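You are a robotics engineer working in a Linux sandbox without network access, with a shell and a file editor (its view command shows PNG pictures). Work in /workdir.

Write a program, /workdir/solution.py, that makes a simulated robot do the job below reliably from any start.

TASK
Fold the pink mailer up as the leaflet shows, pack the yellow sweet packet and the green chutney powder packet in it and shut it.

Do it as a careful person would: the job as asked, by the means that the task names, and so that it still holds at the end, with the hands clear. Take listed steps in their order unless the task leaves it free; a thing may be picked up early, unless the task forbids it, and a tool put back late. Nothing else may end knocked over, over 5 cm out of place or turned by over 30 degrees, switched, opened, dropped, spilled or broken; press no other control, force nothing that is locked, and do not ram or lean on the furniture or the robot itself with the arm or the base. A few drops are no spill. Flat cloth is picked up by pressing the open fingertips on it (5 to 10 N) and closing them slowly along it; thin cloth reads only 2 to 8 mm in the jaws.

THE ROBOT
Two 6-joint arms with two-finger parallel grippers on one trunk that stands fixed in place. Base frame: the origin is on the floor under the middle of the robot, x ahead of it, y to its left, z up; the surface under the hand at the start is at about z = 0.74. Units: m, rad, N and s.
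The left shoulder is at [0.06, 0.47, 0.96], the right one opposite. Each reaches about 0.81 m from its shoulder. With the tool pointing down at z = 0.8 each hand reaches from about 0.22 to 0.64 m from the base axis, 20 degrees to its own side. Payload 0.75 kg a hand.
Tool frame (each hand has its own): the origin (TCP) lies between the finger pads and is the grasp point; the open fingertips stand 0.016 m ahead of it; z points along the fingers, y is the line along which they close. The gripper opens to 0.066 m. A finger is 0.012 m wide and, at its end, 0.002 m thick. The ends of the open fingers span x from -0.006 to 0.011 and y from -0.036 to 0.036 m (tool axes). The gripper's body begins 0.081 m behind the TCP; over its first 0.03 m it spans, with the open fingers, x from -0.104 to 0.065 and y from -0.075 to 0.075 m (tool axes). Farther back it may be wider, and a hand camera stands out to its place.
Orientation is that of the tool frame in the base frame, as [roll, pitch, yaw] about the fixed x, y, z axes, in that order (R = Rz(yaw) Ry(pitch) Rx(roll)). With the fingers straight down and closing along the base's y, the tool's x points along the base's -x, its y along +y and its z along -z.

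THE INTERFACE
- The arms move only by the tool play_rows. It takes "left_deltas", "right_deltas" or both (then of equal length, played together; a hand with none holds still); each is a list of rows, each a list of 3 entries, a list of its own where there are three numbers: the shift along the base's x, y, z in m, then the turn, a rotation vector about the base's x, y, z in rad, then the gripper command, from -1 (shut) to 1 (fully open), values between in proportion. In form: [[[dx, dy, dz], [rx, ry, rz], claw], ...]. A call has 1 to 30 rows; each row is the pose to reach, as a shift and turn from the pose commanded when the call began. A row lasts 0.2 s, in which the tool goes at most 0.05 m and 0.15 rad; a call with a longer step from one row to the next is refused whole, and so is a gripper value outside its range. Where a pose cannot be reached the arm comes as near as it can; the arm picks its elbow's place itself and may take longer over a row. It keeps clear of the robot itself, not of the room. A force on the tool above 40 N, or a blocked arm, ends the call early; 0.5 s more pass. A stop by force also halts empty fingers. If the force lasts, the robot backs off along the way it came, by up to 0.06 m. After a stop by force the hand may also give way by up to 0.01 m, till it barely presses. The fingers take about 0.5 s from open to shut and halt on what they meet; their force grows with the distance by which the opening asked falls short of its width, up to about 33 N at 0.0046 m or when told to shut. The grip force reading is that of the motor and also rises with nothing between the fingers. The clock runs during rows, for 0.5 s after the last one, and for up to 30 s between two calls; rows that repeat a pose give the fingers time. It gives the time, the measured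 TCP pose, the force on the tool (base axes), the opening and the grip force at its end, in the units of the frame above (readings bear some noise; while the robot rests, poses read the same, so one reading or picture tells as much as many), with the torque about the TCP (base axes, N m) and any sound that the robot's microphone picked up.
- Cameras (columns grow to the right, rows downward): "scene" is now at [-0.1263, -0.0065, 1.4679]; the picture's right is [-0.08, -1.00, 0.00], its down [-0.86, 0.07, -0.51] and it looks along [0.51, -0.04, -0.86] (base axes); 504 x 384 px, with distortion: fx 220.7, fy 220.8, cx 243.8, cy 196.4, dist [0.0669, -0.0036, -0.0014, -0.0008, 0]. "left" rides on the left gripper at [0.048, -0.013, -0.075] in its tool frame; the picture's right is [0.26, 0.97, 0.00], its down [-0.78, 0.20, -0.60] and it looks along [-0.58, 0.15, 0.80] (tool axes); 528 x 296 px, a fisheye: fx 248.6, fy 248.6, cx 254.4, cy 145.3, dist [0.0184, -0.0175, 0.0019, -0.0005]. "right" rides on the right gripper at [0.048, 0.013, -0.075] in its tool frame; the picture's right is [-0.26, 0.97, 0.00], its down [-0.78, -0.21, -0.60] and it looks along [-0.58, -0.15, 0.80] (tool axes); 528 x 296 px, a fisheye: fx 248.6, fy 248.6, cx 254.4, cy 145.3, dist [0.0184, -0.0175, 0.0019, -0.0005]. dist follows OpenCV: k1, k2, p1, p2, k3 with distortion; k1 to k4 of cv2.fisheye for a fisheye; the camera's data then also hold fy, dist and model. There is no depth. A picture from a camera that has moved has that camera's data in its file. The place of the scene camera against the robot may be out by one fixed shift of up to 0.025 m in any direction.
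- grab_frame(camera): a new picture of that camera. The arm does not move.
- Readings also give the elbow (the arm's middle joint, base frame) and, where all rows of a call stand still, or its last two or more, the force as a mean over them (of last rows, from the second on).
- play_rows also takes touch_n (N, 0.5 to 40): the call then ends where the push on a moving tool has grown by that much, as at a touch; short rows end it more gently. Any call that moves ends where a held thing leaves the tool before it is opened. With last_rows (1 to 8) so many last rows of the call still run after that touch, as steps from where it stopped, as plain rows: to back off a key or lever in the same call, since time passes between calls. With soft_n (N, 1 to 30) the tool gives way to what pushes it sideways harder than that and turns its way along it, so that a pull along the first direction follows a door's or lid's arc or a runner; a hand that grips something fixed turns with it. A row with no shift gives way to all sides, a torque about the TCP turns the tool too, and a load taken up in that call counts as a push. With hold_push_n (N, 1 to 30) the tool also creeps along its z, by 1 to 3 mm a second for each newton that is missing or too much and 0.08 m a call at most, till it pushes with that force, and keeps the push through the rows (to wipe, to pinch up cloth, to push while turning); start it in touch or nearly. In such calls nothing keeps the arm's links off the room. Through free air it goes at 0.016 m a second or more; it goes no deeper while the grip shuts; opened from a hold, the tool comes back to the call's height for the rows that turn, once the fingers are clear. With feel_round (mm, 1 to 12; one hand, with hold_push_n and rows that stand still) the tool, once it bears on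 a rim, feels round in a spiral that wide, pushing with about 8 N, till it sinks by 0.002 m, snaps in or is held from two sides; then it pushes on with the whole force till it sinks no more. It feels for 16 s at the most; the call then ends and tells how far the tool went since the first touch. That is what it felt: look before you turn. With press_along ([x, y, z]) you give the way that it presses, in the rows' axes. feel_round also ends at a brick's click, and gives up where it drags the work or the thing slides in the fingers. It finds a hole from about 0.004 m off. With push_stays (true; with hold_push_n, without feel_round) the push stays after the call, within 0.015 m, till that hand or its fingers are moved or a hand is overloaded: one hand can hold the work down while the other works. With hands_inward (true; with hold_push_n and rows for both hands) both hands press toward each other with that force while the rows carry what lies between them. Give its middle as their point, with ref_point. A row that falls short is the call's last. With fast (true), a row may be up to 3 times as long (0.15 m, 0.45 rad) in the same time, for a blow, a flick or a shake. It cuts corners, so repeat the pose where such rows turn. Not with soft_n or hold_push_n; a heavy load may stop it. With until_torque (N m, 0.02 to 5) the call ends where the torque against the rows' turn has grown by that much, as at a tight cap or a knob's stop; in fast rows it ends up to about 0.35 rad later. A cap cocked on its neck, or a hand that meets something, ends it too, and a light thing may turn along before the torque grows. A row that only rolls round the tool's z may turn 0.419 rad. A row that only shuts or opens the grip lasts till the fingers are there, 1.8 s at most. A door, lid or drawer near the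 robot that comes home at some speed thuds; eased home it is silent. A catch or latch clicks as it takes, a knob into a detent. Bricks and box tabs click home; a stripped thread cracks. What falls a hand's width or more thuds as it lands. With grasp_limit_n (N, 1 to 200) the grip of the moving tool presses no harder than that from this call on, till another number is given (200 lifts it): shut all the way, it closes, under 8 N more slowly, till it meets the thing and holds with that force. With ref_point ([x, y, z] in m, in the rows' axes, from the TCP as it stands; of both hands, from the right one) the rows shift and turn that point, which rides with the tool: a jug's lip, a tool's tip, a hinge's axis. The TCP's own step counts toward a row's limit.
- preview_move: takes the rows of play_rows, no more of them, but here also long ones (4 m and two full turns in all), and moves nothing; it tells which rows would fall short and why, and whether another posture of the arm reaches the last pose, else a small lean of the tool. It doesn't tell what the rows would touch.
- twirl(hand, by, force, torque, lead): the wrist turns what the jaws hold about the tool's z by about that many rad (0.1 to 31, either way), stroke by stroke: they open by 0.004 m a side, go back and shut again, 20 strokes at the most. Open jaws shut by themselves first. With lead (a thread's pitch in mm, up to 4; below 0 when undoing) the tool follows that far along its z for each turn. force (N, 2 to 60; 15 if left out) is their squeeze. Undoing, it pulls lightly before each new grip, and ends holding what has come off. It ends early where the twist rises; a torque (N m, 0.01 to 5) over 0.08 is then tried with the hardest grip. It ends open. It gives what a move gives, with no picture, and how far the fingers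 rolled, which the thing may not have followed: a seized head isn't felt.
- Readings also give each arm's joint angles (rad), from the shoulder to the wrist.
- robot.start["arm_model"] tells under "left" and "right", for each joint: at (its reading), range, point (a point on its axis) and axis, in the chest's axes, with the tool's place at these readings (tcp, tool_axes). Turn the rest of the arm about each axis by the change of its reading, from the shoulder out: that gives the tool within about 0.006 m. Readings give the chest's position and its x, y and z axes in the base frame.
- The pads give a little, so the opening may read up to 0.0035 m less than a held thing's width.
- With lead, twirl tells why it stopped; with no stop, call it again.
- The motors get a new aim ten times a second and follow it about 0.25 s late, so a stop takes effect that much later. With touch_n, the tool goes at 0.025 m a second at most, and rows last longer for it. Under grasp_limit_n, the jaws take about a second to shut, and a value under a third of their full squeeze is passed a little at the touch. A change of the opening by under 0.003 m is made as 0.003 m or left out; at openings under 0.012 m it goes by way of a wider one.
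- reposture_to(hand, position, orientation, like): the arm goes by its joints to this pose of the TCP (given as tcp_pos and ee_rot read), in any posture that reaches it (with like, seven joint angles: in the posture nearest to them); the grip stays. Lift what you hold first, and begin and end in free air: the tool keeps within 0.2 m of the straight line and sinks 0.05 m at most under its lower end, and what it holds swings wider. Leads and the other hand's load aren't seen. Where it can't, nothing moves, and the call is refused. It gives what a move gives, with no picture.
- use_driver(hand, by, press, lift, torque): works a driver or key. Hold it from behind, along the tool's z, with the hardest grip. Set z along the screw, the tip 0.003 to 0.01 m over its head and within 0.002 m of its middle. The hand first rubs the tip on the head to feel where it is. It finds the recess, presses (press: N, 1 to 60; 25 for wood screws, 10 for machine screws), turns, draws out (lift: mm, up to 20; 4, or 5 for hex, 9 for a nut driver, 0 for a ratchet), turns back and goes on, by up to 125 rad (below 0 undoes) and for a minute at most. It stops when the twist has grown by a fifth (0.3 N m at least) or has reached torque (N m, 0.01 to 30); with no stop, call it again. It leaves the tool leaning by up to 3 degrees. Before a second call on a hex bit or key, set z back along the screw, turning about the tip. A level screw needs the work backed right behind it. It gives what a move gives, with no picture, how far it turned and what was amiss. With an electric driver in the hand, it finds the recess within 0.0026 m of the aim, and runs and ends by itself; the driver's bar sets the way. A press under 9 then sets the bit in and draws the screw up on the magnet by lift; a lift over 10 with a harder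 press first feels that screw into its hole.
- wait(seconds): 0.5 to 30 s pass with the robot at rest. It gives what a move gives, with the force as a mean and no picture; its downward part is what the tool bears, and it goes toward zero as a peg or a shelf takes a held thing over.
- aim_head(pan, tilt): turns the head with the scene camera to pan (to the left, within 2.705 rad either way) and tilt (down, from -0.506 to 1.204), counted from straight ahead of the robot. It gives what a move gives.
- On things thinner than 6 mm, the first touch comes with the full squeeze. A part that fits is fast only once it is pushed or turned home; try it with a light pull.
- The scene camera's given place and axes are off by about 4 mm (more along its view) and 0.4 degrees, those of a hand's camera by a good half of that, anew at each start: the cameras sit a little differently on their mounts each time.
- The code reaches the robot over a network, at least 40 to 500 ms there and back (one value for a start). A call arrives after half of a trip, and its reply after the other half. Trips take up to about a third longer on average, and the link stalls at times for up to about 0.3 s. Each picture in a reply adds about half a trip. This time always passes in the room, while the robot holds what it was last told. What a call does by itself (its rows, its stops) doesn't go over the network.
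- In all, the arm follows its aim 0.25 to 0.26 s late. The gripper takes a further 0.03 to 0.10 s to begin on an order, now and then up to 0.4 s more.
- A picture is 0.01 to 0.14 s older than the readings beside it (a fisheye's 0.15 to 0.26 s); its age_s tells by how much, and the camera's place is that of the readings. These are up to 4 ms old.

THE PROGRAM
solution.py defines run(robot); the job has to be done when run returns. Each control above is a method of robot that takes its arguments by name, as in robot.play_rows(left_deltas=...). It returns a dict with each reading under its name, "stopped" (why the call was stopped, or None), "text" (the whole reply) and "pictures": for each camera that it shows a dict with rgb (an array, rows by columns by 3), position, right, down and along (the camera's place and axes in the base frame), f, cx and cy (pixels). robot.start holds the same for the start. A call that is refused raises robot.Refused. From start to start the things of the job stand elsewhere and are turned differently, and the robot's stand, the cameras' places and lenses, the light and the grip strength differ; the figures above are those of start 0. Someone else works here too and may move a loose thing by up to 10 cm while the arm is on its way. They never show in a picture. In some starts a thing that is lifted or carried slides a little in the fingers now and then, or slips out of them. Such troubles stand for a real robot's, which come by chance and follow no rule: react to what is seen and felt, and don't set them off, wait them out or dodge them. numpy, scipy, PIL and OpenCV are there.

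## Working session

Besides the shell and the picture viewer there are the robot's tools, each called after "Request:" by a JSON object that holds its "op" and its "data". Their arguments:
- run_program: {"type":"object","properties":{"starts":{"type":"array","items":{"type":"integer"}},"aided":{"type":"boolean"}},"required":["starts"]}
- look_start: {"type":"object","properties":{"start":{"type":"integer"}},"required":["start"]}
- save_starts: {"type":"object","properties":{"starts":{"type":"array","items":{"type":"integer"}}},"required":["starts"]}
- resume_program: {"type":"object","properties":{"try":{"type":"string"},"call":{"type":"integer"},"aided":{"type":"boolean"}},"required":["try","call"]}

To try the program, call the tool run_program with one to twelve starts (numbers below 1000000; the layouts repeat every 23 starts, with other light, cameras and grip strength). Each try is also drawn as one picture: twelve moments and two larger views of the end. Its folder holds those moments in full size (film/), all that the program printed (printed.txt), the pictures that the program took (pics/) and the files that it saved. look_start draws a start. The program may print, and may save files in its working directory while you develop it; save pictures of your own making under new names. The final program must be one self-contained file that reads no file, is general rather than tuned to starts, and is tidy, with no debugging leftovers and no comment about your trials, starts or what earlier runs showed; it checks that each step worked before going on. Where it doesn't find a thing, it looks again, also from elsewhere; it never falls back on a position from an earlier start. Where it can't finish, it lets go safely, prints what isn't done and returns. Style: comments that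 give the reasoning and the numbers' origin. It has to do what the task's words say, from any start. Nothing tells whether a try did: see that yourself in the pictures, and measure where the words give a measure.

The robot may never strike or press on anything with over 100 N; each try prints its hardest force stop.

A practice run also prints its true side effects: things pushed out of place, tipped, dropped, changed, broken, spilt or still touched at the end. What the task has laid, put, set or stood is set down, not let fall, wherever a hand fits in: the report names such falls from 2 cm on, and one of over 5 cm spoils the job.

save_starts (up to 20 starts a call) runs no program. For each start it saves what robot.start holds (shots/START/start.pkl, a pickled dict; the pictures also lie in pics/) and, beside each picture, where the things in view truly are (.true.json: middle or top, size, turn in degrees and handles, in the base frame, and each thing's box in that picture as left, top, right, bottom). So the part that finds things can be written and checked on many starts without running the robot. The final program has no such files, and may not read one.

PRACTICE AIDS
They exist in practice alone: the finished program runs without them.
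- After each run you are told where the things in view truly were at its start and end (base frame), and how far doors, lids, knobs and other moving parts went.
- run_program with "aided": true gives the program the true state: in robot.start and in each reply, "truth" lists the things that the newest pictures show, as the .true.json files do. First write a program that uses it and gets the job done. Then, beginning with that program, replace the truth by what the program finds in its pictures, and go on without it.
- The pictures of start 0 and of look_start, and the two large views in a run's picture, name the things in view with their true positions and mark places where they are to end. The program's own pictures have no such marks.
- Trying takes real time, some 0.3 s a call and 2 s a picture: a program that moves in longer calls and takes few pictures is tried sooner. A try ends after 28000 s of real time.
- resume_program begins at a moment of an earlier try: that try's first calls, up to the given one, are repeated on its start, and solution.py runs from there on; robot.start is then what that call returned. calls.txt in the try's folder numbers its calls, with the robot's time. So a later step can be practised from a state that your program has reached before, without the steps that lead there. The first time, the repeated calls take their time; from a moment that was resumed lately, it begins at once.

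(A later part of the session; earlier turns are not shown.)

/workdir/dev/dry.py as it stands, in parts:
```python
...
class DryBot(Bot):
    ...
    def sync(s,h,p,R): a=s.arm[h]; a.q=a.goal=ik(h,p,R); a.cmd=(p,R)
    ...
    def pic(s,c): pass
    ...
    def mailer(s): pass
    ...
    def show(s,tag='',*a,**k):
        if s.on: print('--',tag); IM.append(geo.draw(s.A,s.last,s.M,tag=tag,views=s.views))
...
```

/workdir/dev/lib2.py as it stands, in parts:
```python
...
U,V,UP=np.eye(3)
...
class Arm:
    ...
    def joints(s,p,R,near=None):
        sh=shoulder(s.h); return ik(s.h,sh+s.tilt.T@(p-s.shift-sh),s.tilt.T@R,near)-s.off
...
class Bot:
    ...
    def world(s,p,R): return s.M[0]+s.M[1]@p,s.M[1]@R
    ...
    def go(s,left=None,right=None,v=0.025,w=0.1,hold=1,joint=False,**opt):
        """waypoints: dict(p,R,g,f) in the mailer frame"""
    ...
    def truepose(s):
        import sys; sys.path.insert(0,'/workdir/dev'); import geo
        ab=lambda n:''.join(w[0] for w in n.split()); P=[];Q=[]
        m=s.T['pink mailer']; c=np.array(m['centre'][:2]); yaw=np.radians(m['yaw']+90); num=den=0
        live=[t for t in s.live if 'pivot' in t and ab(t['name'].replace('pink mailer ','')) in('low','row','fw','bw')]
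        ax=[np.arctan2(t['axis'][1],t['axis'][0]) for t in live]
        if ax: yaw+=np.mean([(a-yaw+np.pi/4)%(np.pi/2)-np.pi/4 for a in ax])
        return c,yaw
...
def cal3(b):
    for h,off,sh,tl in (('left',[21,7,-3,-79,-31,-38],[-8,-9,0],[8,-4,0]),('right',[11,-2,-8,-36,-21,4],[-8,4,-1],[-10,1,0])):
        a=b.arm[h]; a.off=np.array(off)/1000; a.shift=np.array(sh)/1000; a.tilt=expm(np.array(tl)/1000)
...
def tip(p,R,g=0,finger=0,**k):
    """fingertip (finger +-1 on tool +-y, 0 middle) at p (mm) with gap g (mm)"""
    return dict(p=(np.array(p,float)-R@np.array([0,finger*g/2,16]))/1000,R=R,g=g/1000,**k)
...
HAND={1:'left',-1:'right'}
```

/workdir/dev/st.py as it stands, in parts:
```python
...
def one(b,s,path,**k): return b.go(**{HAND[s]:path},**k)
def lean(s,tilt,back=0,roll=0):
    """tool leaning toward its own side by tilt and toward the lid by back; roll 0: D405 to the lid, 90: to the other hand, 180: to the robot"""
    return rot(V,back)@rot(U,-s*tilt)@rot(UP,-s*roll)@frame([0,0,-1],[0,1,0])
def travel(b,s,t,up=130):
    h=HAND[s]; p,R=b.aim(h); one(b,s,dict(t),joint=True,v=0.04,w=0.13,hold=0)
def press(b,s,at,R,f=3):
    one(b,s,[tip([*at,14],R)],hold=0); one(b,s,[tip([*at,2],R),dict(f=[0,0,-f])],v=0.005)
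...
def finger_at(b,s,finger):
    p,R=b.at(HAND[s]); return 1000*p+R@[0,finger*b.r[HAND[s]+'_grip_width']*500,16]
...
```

```bash
cd /workdir; head -12 runs/019_start3/printed.txt; echo; cat runs/010_start3/printed.txt | head -40
```

```text
[6] hold L [175.7 106.9 99. ] e[-0.3 -1.2 0.4] f[-5 3 0] g66 R [ -9.5 -15.4 1.8] e[ 0.4 -0.5 -0.2] f[ 0 -2 13] g0
l 10 2 mix (7.0,-1.1) y0 f[4 5] w0/-0 |(-2.7,-1.3) y-2 f[6 5] w-0/0 |(-3.3,-0.5) y-4 f[6 0] w1/0 |(-15.6,8.8) y-4 f[ 2 -1] w1/0 |
l 10 2 jaw (6.7,-0.9) y0 f[3 6] w1/0 |(-3.4,-1.0) y-4 f[3 3] w1/0 |(-6.4,-0.4) y-5 f[ 2 -1] w1/0 |(-14.0,5.9) y-7 f[ 1 -2] w1/0 |
l 22 3 mix (6.1,-0.6) y0 f[4 7] w1/0 |(-2.2,-0.6) y-2 f[6 6] w0/0 |(-3.4,2.6) y-2 f[4 0] w2/0 |(-14.7,9.4) y-2 f[ 0 -2] w1/0 |
l 22 3 jaw (6.4,-0.8) y0 f[6 5] w1/0 |(-3.4,-0.6) y-4 f[4 4] w0/-0 |(-6.4,1.7) y-6 f[ 2 -1] w1/-0 |(-14.4,6.5) y-6 f[ 0 -2] w1/-0 |
l 35 4 jaw (6.5,-0.3) y0 f[1 2] w1/-0 |(-3.5,-0.1) y-2 f[4 4] w1/-0 |(-5.0,1.4) y-4 f[-1 -3] w2/0 |(-15.0,7.1) y-4 f[ 0 -2] w1/0 |
l 22 2 arm (5.6,-0.5) y0 f[4 3] w-0/0 |(-0.3,-0.8) y0 f[5 2] w-0/0 |(-0.9,0.2) y0 f[6 1] w1/0 |(-16.5,6.6) y-2 f[ 1 -2] w1/0 |
  >> ['stopped in row 16 (right hand): the arm was blocked (hand on the other arm); the commanded pose is now the measured one']
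  >> ['stopped in row 10 (left hand): the arm was blocked (hand on the other arm); the commanded pose is now the measured one']
  >> ['left hand out of reach, approached as far as the arm can: row 23 (row 23: the arm would meet the other arm; short by 0.003 m and 0.017 rad)', 'stopped in row 24 (left hand): the arm was blocked (hand on the other arm); the commanded pose is now the measured one']
[48] hold L [84.1 71.8 68.8] e[-0. 0. 0.] f[ 1 -1 0] g0 R [-61.6 -13.3 52.9] e[-90.5 3.5 -37. ] f[-1 -2 0] g46
  >> ['stopped in row 6 (right hand): the force on the tool passed its limit at 42 N (the readings are from after the stop); the commanded pose is now the measured one']

[7] down R [ -0.9 -225.2 -0.3] e[-0.9 -1.3 0.6] f[-4 -6 10] g66
[8] rest R [ -1. -225.2 -0.3] e[-0.2 -0.1 0. ] f[-1 -1 1] g66
[9] close R [ -0.8 -220.2 0.9] e[-0. -1.7 -0. ] f[-1 -2 0] g52
[10] lift R [ -0.7 -219.7 4.7] e[ 0.1 -1.3 -0.2] f[ 0 0 -2] g52
     M [0.334, -0.015, 0.741] -90.0 0 
[11] lift R [ -1.3 -216.7 10.7] e[-0.6 0.6 -0.2] f[ 0 -1 -3] g52
     M [0.334, -0.015, 0.741] -90.0 0 
[12] lift R [ -0.4 -215.1 21.5] e[0.3 0.2 0.5] f[ 0 0 -2] g52
     M [0.334, -0.015, 0.741] -90.0 0 
[13] let R [ -1.6 -234.5 21.7] e[-0.8 2.6 1.9] f[ 2 2 -2] g66
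     M [0.334, -0.015, 0.741] -90.0 0 
[15] down R [ -0.5 -223.2 0.2] e[-0.5 0.8 1.2] f[-3 -2 4] g66
[16] rest R [ -0.5 -223.2 0.2] e[-0. -0. -0.1] f[ 0 -1 2] g66
[17] close R [ -0. -218.8 3.1] e[ 0.4 -2.1 -0.2] f[-1 -1 0] g52
[18] lift R [ 0.1 -218.2 7.8] e[ 0.5 -1.4 0.5] f[ 1 0 -3] g52
     M [0.334, -0.014, 0.741] -90.0 0 
[19] lift R [ 0.1 -214.6 13.8] e[0.5 1.1 0.4] f[ 0 0 -2] g52
     M [0.334, -0.014, 0.741] -90.0 0 
[20] lift R [ 0.9 -213. 23.9] e[1.3 0.8 0.5] f[ 0 -1 -2] g52
     M [0.334, -0.014, 0.741] -90.0 0 
[21] let R [ 1.7 -233.1 21.4] e[2.1 2.1 1.1] f[ 2 2 -2] g66
     M [0.334, -0.014, 0.741] -90.0 0 
[23] down R [ 1.6 -222.3 -0.3] e[1.6 1.7 0.7] f[-1 -3 5] g66
[24] rest R [ 1.6 -222.3 -0.3] e[-0. -0. -0.] f[1 0 1] g66
[25] close R [ 2.8 -219.9 1.3] e[ 1.2 -4.3 -0.3] f[-1 -3 0] g52
[26] lift R [ 2.3 -220. 4.4] e[ 0.7 -4.4 -1.2] f[ 2 -2 -3] g52
     M [0.335, -0.014, 0.741] -90.0 0 row=2
[27] lift R [ 2.6 -219.7 9.1] e[ 0.9 -4.9 -2.5] f[-1 -4 -2] g53
     M [0.335, -0.014, 0.741] -90.0 0 riw=2 row=2 rwt=2
[28] lift R [ 2.4 -217.8 20.4] e[ 0.7 -5.1 -1.2] f[-1 -4 -2] g52
     M [0.335, -0.014, 0.741] -90.0 0 riw=4 row=5 rwt=4
[29] lift R [ 2.5 -214.4 31.4] e[ 0.9 -6.6 -2.2] f[-1 -6 -2] g53
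     M [0.335, -0.014, 0.741] -90.0 0 riw=9 row=5 rwt=9
[30] lift R [ 2.4 -205.6 44.3] e[ 0.7 -6.8 -2.2] f[-2 -5 -2] g53
     M [0.335, -0.014, 0.741] -90.0 0 riw=16 row=3 rwt=21
[31] let R [ 3.4 -217.3 45.2] e[1.8 2.8 0.3] f[ 2 2 -2] g66
     M [0.335, -0.014, 0.741] -90.0 0 rwt=4
     M [0.335, -0.014, 0.741] -90.0 0 rwt=4
[33] L [ 0.8 19.7 0.5] e[0.7 0.8 0.4] f[-2 5 16] g0 R [ 3.4 -185.7 54. ] e[1.7 2.7 0.5] f[ 2 1 -2] g66
```

```bash
cd /workdir/dev
cat > e7.py <<'E'
def trial(b,s,tilt,pre,bite,steps,name,edge,out,roll=0,back=0,finger=None,R=None):
    h=HAND[s]; a=b.arm[h]; b.mailer(); R=lean(s,tilt,back,roll) if R is None else R; edge=np.array(edge,float); out=np.array(out,float); finger=finger or s
    c0,yaw0=b.truepose(); b.pic(h)
    def st():
        p=finger_at(b,s,finger)-edge; c,y=b.truepose(); sh=np.cross([0,0,y-yaw0],edge)@out
        return f"({p@out:.1f},{p[2]:.1f}) y{sh:.1f} f{(b.M[1].T@b.r.get(h+'_mean force',b.r[h+'_force']))@out:.0f} w{b.T[name]['now']:.1f}/{b.T['back wall']['now']:.1f} |"
    one(b,s,[tip(edge+7*out+14*UP,R,66,finger)],hold=0)
    one(b,s,[tip(edge+7*out-4*UP,R,66,finger)],v=0.004); at=finger_at(b,s,finger); o=st()
    gap=(at-edge)@out; g=66-2*(gap+bite)/abs(R[:,1]@out)
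    t=tip(at-pre*UP,R,66,finger); a.goal=a.joints(*b.world(t['p'],R),a.goal)
    p=at-pre*UP-(gap+bite)*out
    one(b,s,tip(p,R,g,finger,n=4),hold=2); o+=st()
    p=p+pre*UP
    for i,u,n in steps: one(b,s,[tip(p+u*UP-i*out,R,g,finger,n=n)],hold=1,v=0.05); o+=st()
    print(name,tilt,pre,bite,o); b.pic(h)
    one(b,s,[tip(edge+12*out+14*UP,R,66,finger)],hold=0)
def run(robot):
    b=Bot(robot); cal3(b); b.mailer(); s=1
    for s in (-1,1): b.sync(HAND[s],*b.world(np.array([0,s*0.16,0.2]),lean(s,10)))
    RH=lean(-s,15,0,160)
    b.go(**{HAND[-s]:tip([-10,-s*15,90],RH),HAND[s]:tip([176,s*140,90],lean(s,15),66,s)},joint=True,v=0.04,w=0.13)
    press(b,-s,[-10,-s*15],RH); b.show('hold')
    W=('left lid wing',[176,132.2,0],[0,1,0])
    slow=[(0,1,1),(0,2,1),(0.5,3,1),(1,4,1),(1.5,5,1),(2,6,1),(3,8,1),(4,11,1)]
    trial(b,s,15,1.5,4,slow,*W)
    trial(b,s,15,1.5,4,[(5,16,1)],*W)
    trial(b,s,15,1.5,2,slow,*W)
    one(b,s,tip([80,145,30],lean(s,15),66,s)); E=('left back ear',[82,137.5,0],[0,1,0])
    trial(b,s,15,1.5,4,slow,*E)
    one(b,s,tip([80,145,40],lean(s,15),66,s)); one(b,s,tip([0,230,40],lean(s,15),66,s)); S=('left outer wall',[0,220.3,0],[0,1,0])
    trial(b,s,15,1.5,4,slow,*S)
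E
cd ..; ./mk lib2 st e7
```

```text
(no output)
```

Request:
{"op": "run_program", "data": {"starts": [3], "aided": true}}

```text
start 3: the program ran to its end; ended at 79 s after 71 calls; force stops 0; side effects: sweet box is still touched; picture: runs/020_start3/film.png
truly, at the start (base frame, m): pink mailer middle [0.334, -0.015, 0.741], turned -90.0 degrees; yellow sweet packet middle [0.421, 0.314, 0.751], turned 158.0 degrees; pink mailer inside top [0.338, -0.015, 0.743], turned -90.0 degrees; green chutney powder packet middle [0.551, -0.204, 0.749], turned -39.0 degrees; pink mailer left wall top middle [0.334, 0.143, 0.741], turned to 0.0 degrees (shut 90.0, open 0.0); pink mailer left inner wall middle [0.334, 0.177, 0.741], turned to 0.0 degrees (shut 90.0, open 0.0); pink mailer left back ear middle [0.421, 0.098, 0.741], turned to 0.0 degrees (shut 90.0, open 0.0); pink mailer left outer wall middle [0.334, 0.108, 0.741], turned to -0.0 degrees (shut 90.0, open 0.0); pink mailer left lid wing middle [0.509, 0.088, 0.741], turned to 0.0 degrees (shut 90.0, open 0.0); pink mailer left front ear middle [0.248, 0.098, 0.741], turned to -0.0 degrees (shut 90.0, open 0.0); pink mailer back wall middle [0.423, -0.015, 0.741], turned to -0.0 degrees (shut 90.0, open 0.0); pink mailer lid middle [0.509, -0.015, 0.741], turned to -0.0 degrees (shut 90.0, open 0.0); pink mailer front wall middle [0.247, -0.015, 0.741], turned to 0.0 degrees (shut 90.0, open 0.0); pink mailer tuck flap middle [0.592, -0.015, 0.741], turned to -0.0 degrees (shut 90.0, open 0.0); pink mailer right back ear middle [0.421, -0.127, 0.741], turned to 0.0 degrees (shut 90.0, open 0.0); pink mailer right outer wall middle [0.334, -0.137, 0.741], turned to -0.0 degrees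 (shut 90.0, open 0.0)
truly, at the end (base frame, m): pink mailer middle [0.335, -0.015, 0.741], turned -92.0 degrees; yellow sweet packet middle [0.421, 0.314, 0.751], turned 158.0 degrees; pink mailer inside top [0.339, -0.015, 0.743], turned -92.0 degrees; green chutney powder packet middle [0.551, -0.204, 0.749], turned -39.0 degrees; pink mailer left inner wall middle [0.34, 0.176, 0.743], turned to 0.9 degrees (shut 90.0, open 0.0); pink mailer left wall top middle [0.339, 0.142, 0.742], turned to 1.1 degrees (shut 90.0, open 0.0); pink mailer front wall middle [0.247, -0.013, 0.742], turned to 0.0 degrees (shut 90.0, open 0.0); pink mailer left outer wall middle [0.338, 0.107, 0.742], turned to 0.4 degrees (shut 90.0, open 0.0); pink mailer back wall middle [0.423, -0.018, 0.741], turned to -0.0 degrees (shut 90.0, open 0.0); pink mailer right outer wall middle [0.331, -0.138, 0.742], turned to 0.0 degrees (shut 90.0, open 0.0); pink mailer right front ear middle [0.245, -0.125, 0.742], turned to 0.0 degrees (shut 90.0, open 0.0); pink mailer left back ear middle [0.425, 0.095, 0.742], turned to 0.1 degrees (shut 90.0, open 0.0); pink mailer left front ear middle [0.252, 0.1, 0.742], turned to 0.0 degrees (shut 90.0, open 0.0); pink mailer right back ear middle [0.418, -0.13, 0.742], turned to 0.0 degrees (shut 90.0, open 0.0); pink mailer right wall top middle [0.33, -0.172, 0.742], turned to -0.0 degrees (shut 90.0, open 0.0); pink mailer right inner wall middle [0.329, -0.207, 0.742], turned to -0.0 degrees (shut 90.0, open 0.0)
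truly, parts that move: pink mailer left wall top turns from 90 (shut) to 0 (open) degrees: 0 at the start, 0 to 1.1 on the way, 1.1 at the end; pink mailer left inner wall turns from 90 (shut) to 0 (open) degrees: 0 at the start, 0 to 0.9 on the way, 0.9 at the end; pink mailer left back ear turns from 90 (shut) to 0 (open) degrees: 0 at the start, 0 to 4.9 on the way, 0.1 at the end; pink mailer left outer wall turns from 90 (shut) to 0 (open) degrees: -0 at the start, -0 to 2.5 on the way, 0.4 at the end; pink mailer left lid wing turns from 90 (shut) to 0 (open) degrees: 0 at the start, 0 to 1.3 on the way, 1.1 at the end; pink mailer left front ear turns from 90 (shut) to 0 (open) degrees: -0 at the start, -0 to -0 on the way, 0 at the end; pink mailer back wall turns from 90 (shut) to 0 (open) degrees: -0 at the start, -0 to -0 on the way, -0 at the end; pink mailer lid turns from 90 (shut) to 0 (open) degrees: -0 at the start, -0 to -0 on the way, -0 at the end
[5] hold L [175.7 106.6 99.6] e[-0.4 -1.5 1. ] f[-6 2 0] g66 R [ -9.5 -15.3 1.9] e[ 0.5 -0.3 -0.2] f[ 1 -2 11] g0
left lid wing 15 1.5 4 (9.1,-1.0) y0.0 f7 w0.0/0.0 |(-2.2,-0.9) y-1.8 f3 w-0.0/0.0 |(-2.1,-0.9) y-1.8 f-1 w0.0/0.0 |(-1.6,-0.8) y-1.8 f-2 w0.0/0.0 |(-1.2,-1.0) y-1.8 f0 w0.0/0.0 |(-2.2,1.0) y-1.8 f-1 w0.1/0.0 |(-2.3,1.0) y-1.8 f2 w0.1/0.0 |(-2.2,1.0) y-1.8 f1 w0.1/0.0 |(-5.6,3.3) y-1.8 f0 w0.0/0.0 |(-6.9,5.6) y-1.8 f1 w0.0/0.0 |
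left lid wing 15 1.5 4 (7.0,-0.9) y0.0 f4 w0.0/0.0 |(-2.4,-0.7) y-1.8 f4 w-0.0/0.0 |(-6.9,4.1) y-1.8 f-1 w1.3/0.0 |
left lid wing 15 1.5 2 (7.9,-0.8) y0.0 f6 w1.3/0.0 |(-1.5,-0.9) y0.0 f3 w1.1/0.0 |(-1.4,-0.9) y0.0 f-1 w1.1/-0.0 |(-1.5,-1.0) y0.0 f-3 w1.1/-0.0 |(-0.5,-0.8) y0.0 f1 w1.1/-0.0 |(-1.5,0.1) y0.0 f0 w1.1/-0.0 |(-1.2,0.7) y0.0 f1 w1.1/-0.0 |(-2.7,3.2) y0.0 f1 w1.1/-0.0 |(-3.5,3.7) y0.0 f0 w1.1/-0.0 |(-3.8,5.0) y0.0 f-1 w1.1/-0.0 |
left back ear 15 1.5 4 (4.6,-0.8) y0.0 f1 w0.0/-0.0 |(-0.2,-1.0) y-0.8 f5 w-0.0/0.0 |(-0.2,-1.0) y-0.8 f2 w0.0/0.0 |(-0.0,-1.1) y-0.8 f-1 w0.0/0.0 |(-0.2,-1.1) y-0.8 f1 w0.0/0.0 |(-0.3,0.1) y-0.8 f2 w1.2/0.0 |(-0.3,0.7) y-0.8 f3 w2.0/0.0 |(-0.3,0.7) y-0.8 f2 w2.0/0.0 |(-0.3,1.3) y-0.8 f2 w2.6/0.0 |(-0.4,3.5) y-0.8 f2 w4.9/0.0 |
left outer wall 15 1.5 4 (5.0,-0.5) y0.0 f5 w0.0/0.0 |(-1.2,-0.6) y0.0 f7 w0.0/-0.0 |(-1.2,-0.6) y0.0 f5 w0.0/-0.0 |(-1.4,-0.1) y0.0 f2 w0.3/-0.0 |(-1.4,0.6) y0.0 f2 w0.5/-0.0 |(-1.5,0.8) y0.0 f2 w0.6/-0.0 |(-1.3,2.0) y0.0 f1 w1.1/-0.0 |(-1.4,3.2) y0.0 f2 w1.5/-0.0 |(-1.5,4.6) y0.0 f2 w1.9/-0.0 |(-1.6,7.2) y0.0 f3 w2.5/-0.0 |
```

```bash
cd /workdir; ls; cat mk; wc -l dev/*.py
```

```text
__pycache__
dev
mk
pics
runs
shots
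solution.py
start0
v
#!/bin/bash
cd /workdir; f=""; for a in "$@"; do f="$f dev/$a.py"; done; cat $f > solution.py; python3 -m py_compile solution.py
   24 dev/an1.py
   24 dev/an2.py
   22 dev/an3.py
   13 dev/an4.py
   33 dev/an5.py
   15 dev/an6.py
   12 dev/an7.py
   15 dev/an8.py
   37 dev/dims.py
   43 dev/dry.py
   19 dev/e1.py
   25 dev/e2.py
   19 dev/e3.py
   15 dev/e4.py
    9 dev/e5.py
    6 dev/e6.py
   31 dev/e7.py
  113 dev/geo.py
   83 dev/lib.py
  173 dev/lib2.py
   16 dev/p1.py
    2 dev/p2.py
    6 dev/p3.py
   20 dev/sheet.py
   61 dev/st.py
   49 dev/vis0.py
  885 total
```

```bash
cd /workdir; cat dev/lib2.py
```

```text
import numpy as np, cv2, pickle
from scipy.spatial.transform import Rotation as Rot
np.set_printoptions(precision=4,suppress=True,linewidth=200)
HANDS=('left','right'); SIDE={'left':1,'right':-1}
U,V,UP=np.eye(3)
def unit(v):
    v=np.array(v,float); return v/np.linalg.norm(v)
def frame(z, y):
    z=unit(z); y=np.array(y,float); y=unit(y-z*(y@z))
    return np.column_stack([np.cross(y,z),y,z])
def rot(axis,deg): return Rot.from_rotvec(unit(axis)*np.radians(deg)).as_matrix()
def expm(v): return Rot.from_rotvec(v).as_matrix()
def logm(R): return Rot.from_matrix(R).as_rotvec()
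def Rz(a): c,s=np.cos(a),np.sin(a); return np.array([[c,-s,0],[s,c,0],[0,0,1]])
def Ry(a): c,s=np.cos(a),np.sin(a); return np.array([[c,0,s],[0,1,0],[-s,0,c]])
def wrap(a): return (a+np.pi)%(2*np.pi)-np.pi
def shoulder(h): return np.array([0.06,0.47*SIDE[h],0.96])
def ik(h,p,R,near=None):
    s=-SIDE[h]; w=np.array(p)-0.1997*R[:,2]-shoulder(h)
    a=np.arctan2(w[1],w[0]); r=np.hypot(w[0],w[1]); d=np.linalg.norm(w)
    L1,L2,off=0.3058,0.3,np.arctan2(0.0595,0.3)
    e=np.arccos(np.clip((d*d-L1*L1-L2*L2)/(2*L1*L2),-1,1))
    q2=np.arctan2(r,w[2])-np.arctan2(L2*np.sin(e),L1+L2*np.cos(e))-off; q4=e+off
    M=(Rz(a)@Ry(q2+q4)).T@R
    q6=np.arccos(np.clip(M[2,2],-1,1)); q5=np.arctan2(M[1,2],M[0,2]); q7=np.arctan2(M[2,1],-M[2,0])
    q=np.array([s*a,q2,q4,s*q5,q6,s*q7])
    if near is not None:
        o=q.copy(); o[3]=wrap(o[3]+np.pi); o[4]*=-1; o[5]=wrap(o[5]+np.pi)
        if abs(wrap(o[3]-near[3]))<abs(wrap(q[3]-near[3])): q=o
    return q
def fk(h,q):
    s=-SIDE[h]; A=Rz(s*q[0]); sh=shoulder(h)
    el=sh+A@Ry(q[1])@[0.0595,0,0.3]; R4=A@Ry(q[1]+q[2]); w=el+R4@[0,0,0.3]
    R5=R4@Rz(s*q[3]); R6=R5@Ry(q[4]); R=R6@Rz(s*q[5]); p=w+0.1997*R[:,2]
    ax=np.array([s*A[:,2],A[:,1],A[:,1],s*R4[:,2],R5[:,1],s*R6[:,2]])
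    J=np.vstack([np.cross(ax,p-np.array([sh,sh,el,w,w,w])).T,ax.T])
    return p,R,J
DEAD=np.array([4.5,11,8,2.5,2,5])/1000
KP=np.array([43,130,100,78,37,10.4])
LOG=[]; DRY=None
class Arm:
    def __init__(s,h):
        s.h=h; s.off=np.zeros(6); s.shift=np.zeros(3); s.tilt=np.eye(3); s.dir=np.zeros(6); s.bias=np.zeros(6); s.push=np.zeros(3)
    def true(s,q):
        p,R,_=fk(s.h,q+s.off); sh=shoulder(s.h); return sh+s.tilt@(p-sh)+s.shift,s.tilt@R
    def joints(s,p,R,near=None):
        sh=shoulder(s.h); return ik(s.h,sh+s.tilt.T@(p-s.shift-sh),s.tilt.T@R,near)-s.off
    def order(s,q,push):
        J=fk(s.h,q)[2]
        return q+0.035*J[2]+DEAD*s.dir+s.bias+J[:3].T@push/KP
class Bot:
    def __init__(s,robot):
        s.robot=robot; s.arm={h:Arm(h) for h in HANDS}; s.T={}; s.A={}; s.n=0; s.take(robot.start); s.M=(np.zeros(3),np.eye(3))
        for h,a in s.arm.items():
            a.cmd=fk(h,a.q)[:2]; a.goal=a.q.copy(); a.grip=s.r[h+'_grip_width']
    def take(s,r):
        s.live=r.get('truth') or getattr(s,'live',[])
        for t in r.get('truth',[]): s.T[t['name'].replace('pink mailer ','')]=t
        if 'left_tcp_pos' not in r: return
        s.r=r
        for h,a in s.arm.items():
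            near=np.array(r[h+'_joint angles'])[[0,1,3,4,5,6]]
            p=np.array(r[h+'_tcp_pos']); q=near.copy()
            pq,_,J=fk(h,q); a.q=q+np.linalg.lstsq(np.vstack([J[:3]/0.0001,np.eye(6)/0.0005]),np.r_[(p-pq)/0.0001,np.zeros(6)],rcond=None)[0]
    def local(s,p,R): return s.M[1].T@(p-s.M[0]),s.M[1].T@R
    def world(s,p,R): return s.M[0]+s.M[1]@p,s.M[1]@R
    def at(s,h): return s.local(*s.arm[h].true(s.arm[h].q))
    def aim(s,h): return s.local(*s.arm[h].true(s.arm[h].goal))
    def sync(s,h,p,R):
        a=s.arm[h]; s.take(s.robot.reposture_to(hand=h,position=list(map(float,p)),orientation=Rot.from_matrix(R).as_euler('xyz').tolist())); s.n+=1
        a.cmd=(np.array(p,float),R); a.goal=a.q.copy(); a.dir[:]=0
    def send(s,orders,**opt):
        """orders: hand -> list of (q_cmd, width)"""
        N=len(next(iter(orders.values())))
        for i in range(0,N,30):
            kw={}; last={}
            for h,L in orders.items():
                a=s.arm[h]; rows=[]
                for q,g in L[i:i+30]:
                    p,R,_=fk(h,q); rows.append([(p-a.cmd[0]).tolist(),logm(R@a.cmd[1].T).tolist(),float(np.clip(g/0.033-1,-1,1))])
                kw[h+'_deltas']=rows; last[h]=(p,R),g
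            s.take(s.robot.play_rows(**kw,**opt)); s.n+=1
            for h in orders:
                a=s.arm[h]; a.cmd,a.grip=last[h]; LOG.append((h,s.n,a.goal.copy(),ik(h,*a.cmd,a.q),a.q.copy(),a.dir.copy(),np.r_[s.r.get(h+'_mean force',s.r[h+'_force']),s.r[h+'_wrist_torque']]))
            odd=[l for l in s.r['text'].split('\n') if not l.startswith(('t:','left_','right_','chest','head','left joints','right joints','stops so'))]
            if odd: print('  >>',odd)
            if s.r['stopped'] or any('reach' in l or 'short' in l for l in odd):
                for h in orders:
                    a=s.arm[h]; a.cmd=fk(h,a.q)[:2]; a.goal=a.q.copy(); a.push=np.zeros(3)
                return False
        return True
    def go(s,left=None,right=None,v=0.025,w=0.1,hold=1,joint=False,**opt):
        """waypoints: dict(p,R,g,f) in the mailer frame"""
        paths={h:(p if isinstance(p,list) else [p]) for h,p in (('left',left),('right',right)) if p is not None}
        K=max(len(p) for p in paths.values()); orders={h:[] for h in paths}
        for k in range(K):
            seg={}; n=1
            for h,P in paths.items():
                a=s.arm[h]; t=P[min(k,len(P)-1)]; p0,R0=s.aim(h); g0=orders[h][-1][1] if orders[h] else a.grip
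                p1,R1=np.array(t.get('p',p0),float),t.get('R',R0); f1=s.M[1]@t['f'] if 'f' in t else a.push
                q1=a.joints(*s.world(p1,R1),None if joint else a.goal); rv=logm(R1@R0.T)
                if q1[2]<0.3 or q1[1]>1.22 or q1[4]>2.19 or abs(q1[5])>3.05 or abs(q1[4])<0.15: print('  !reach',h,k,q1)
                seg[h]=(p0,R0,p1,rv,a.goal.copy(),q1,a.push,f1,g0,t.get('g',g0))
                n=max(n,t.get('n',1),np.linalg.norm(p1-p0)/v,np.linalg.norm(rv)/w,abs(q1-a.goal).max()/(w if joint else 1.5*w),np.linalg.norm(f1-a.push)/4)
                if joint: n=max(n,abs(q1-a.goal)[:3].max()*0.5/v)
            n=int(np.ceil(n-1e-6))
            for h,(p0,R0,p1,rv,q0,q1,f0,f1,g0,g1) in seg.items():
                a=s.arm[h]
                for i in range(1,n+1):
                    f=i/n
                    q=q0+f*(q1-q0) if joint else a.joints(*s.world(p0+f*(p1-p0),expm(rv*f)@R0),a.goal)
                    a.dir=np.clip(a.dir+np.clip((q-a.goal)/0.001,-1,1),-1,1); a.goal=q; a.push=f0+f*(f1-f0)
                    orders[h].append((a.order(q,a.push),g0+f*(g1-g0)))
            if DRY: DRY(s,[P[min(k,len(P)-1)] for P in paths.values()],{h:o[-1][1] for h,o in orders.items()})
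        for h in orders: orders[h]+=[orders[h][-1]]*hold
        return s.send(orders,**opt)
    def settle(s,*hands,tol=0.001,tries=4):
        for _ in range(tries):
            orders={}
            for h in hands:
                a=s.arm[h]; e=a.goal-a.q
                if np.linalg.norm(a.true(a.q)[0]-a.true(a.goal)[0])<tol: continue
                big=abs(e)>0.001; same=big&(e*a.dir>0)
                a.bias=np.clip(a.bias+np.where(same,e,0.5*e*big),-0.02,0.02); a.dir=np.where(big,np.sign(e),a.dir*0.5)
                orders[h]=[(a.order(a.goal,a.push),a.grip)]*2
            if not orders: return
            s.send(orders)
    def pic(s,c):
        r=s.robot.grab_frame(camera=c); s.take(r); s.n+=1
        return r['pictures'][c]
    def show(s,tag='',hands=HANDS,tip=(0,0,0.016)):
        out=f'[{s.n}] {tag}'
        for h in hands:
            p,R=s.at(h); p=p+R@tip; g,G=s.aim(h); e=p-g-G@tip; f=s.M[1].T@np.array(s.r.get(h+'_mean force',s.r[h+'_force']))
            out+=f' {h[0].upper()} {(p*1000).round(1)} e{(e*1000).round(1)} f{f.round().astype(int)} g{s.r[h+"_grip_width"]*1000:.0f}'
        print(' '.join(out.split())); checkpoint(s)
    def truepose(s):
        import sys; sys.path.insert(0,'/workdir/dev'); import geo
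        ab=lambda n:''.join(w[0] for w in n.split()); P=[];Q=[]
        m=s.T['pink mailer']; c=np.array(m['centre'][:2]); yaw=np.radians(m['yaw']+90); num=den=0
        live=[t for t in s.live if 'pivot' in t and ab(t['name'].replace('pink mailer ','')) in('low','row','fw','bw')]
        ax=[np.arctan2(t['axis'][1],t['axis'][0]) for t in live]
        if ax: yaw+=np.mean([(a-yaw+np.pi/4)%(np.pi/2)-np.pi/4 for a in ax])
        return c,yaw
    def ang(s):
        ab=lambda n:''.join(w[0] for w in n.split())
        m=s.T['pink mailer']; c,yaw=s.truepose(); d=s.M[1].T@(np.r_[c,0.74]-s.M[0])*1000; live=[t['name'].replace('pink mailer ','') for t in s.live]
        print(f"     M {c} d({d[0]:.0f},{d[1]:.0f},{np.degrees(yaw-np.arctan2(s.M[1][1,0],s.M[1][0,0])):.1f})",'tilt %s'%m['tilt'] if m['tilt'] else '',' '.join(f"{ab(k)}={t['now']:.0f}"+'?'*(k not in live) for k,t in sorted(s.T.items()) if 'now' in t and abs(t['now'])>0.6))
    def mailer(s):
        c,yaw=s.truepose(); s.M=np.r_[c,0.74],Rz(yaw)
    def wait(s,t): s.take(s.robot.wait(seconds=t)); s.n+=1
def tipat(p,R,y=0,**k): return dict(p=np.array(p)/1000-R@np.array([0,y/1000,0.016]),R=R,**k)
def cal3(b):
    for h,off,sh,tl in (('left',[21,7,-3,-79,-31,-38],[-8,-9,0],[8,-4,0]),('right',[11,-2,-8,-36,-21,4],[-8,4,-1],[-10,1,0])):
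        a=b.arm[h]; a.off=np.array(off)/1000; a.shift=np.array(sh)/1000; a.tilt=expm(np.array(tl)/1000)
STATES={}
def checkpoint(b):
    STATES[b.n]=pickle.dumps({k:v for k,v in b.__dict__.items() if k not in('robot','r','arm')}|{'arm':{h:a.__dict__ for h,a in b.arm.items()}})
    pickle.dump(STATES,open('states.pkl','wb')); pickle.dump(LOG,open('log.pkl','wb'))
def restore(robot,run,n):
    b=Bot(robot); d=pickle.loads(pickle.load(open(f'/workdir/runs/{run}/states.pkl','rb'))[n])
    for h,a in d.pop('arm').items(): b.arm[h].__dict__.update(a)
    b.__dict__.update(d); b.take(robot.start); return b

def cs(a): return np.cos(np.radians(a)),np.sin(np.radians(a))
def tip(p,R,g=0,finger=0,**k):
    """fingertip (finger +-1 on tool +-y, 0 middle) at p (mm) with gap g (mm)"""
    return dict(p=(np.array(p,float)-R@np.array([0,finger*g/2,16]))/1000,R=R,g=g/1000,**k)
def hinged(T,t):
    R,o=T; return dict(t,p=R@t['p']+o/1000,R=R@t['R'])
def fold(h,d,a,T=None):
    R=rot(np.cross([*d,0],UP),a); h3=np.array([*h,1.3]); R0,t0=T or (np.eye(3),np.zeros(3)); return R0@R,R0@(h3-R@h3)+t0
HAND={1:'left',-1:'right'}
```

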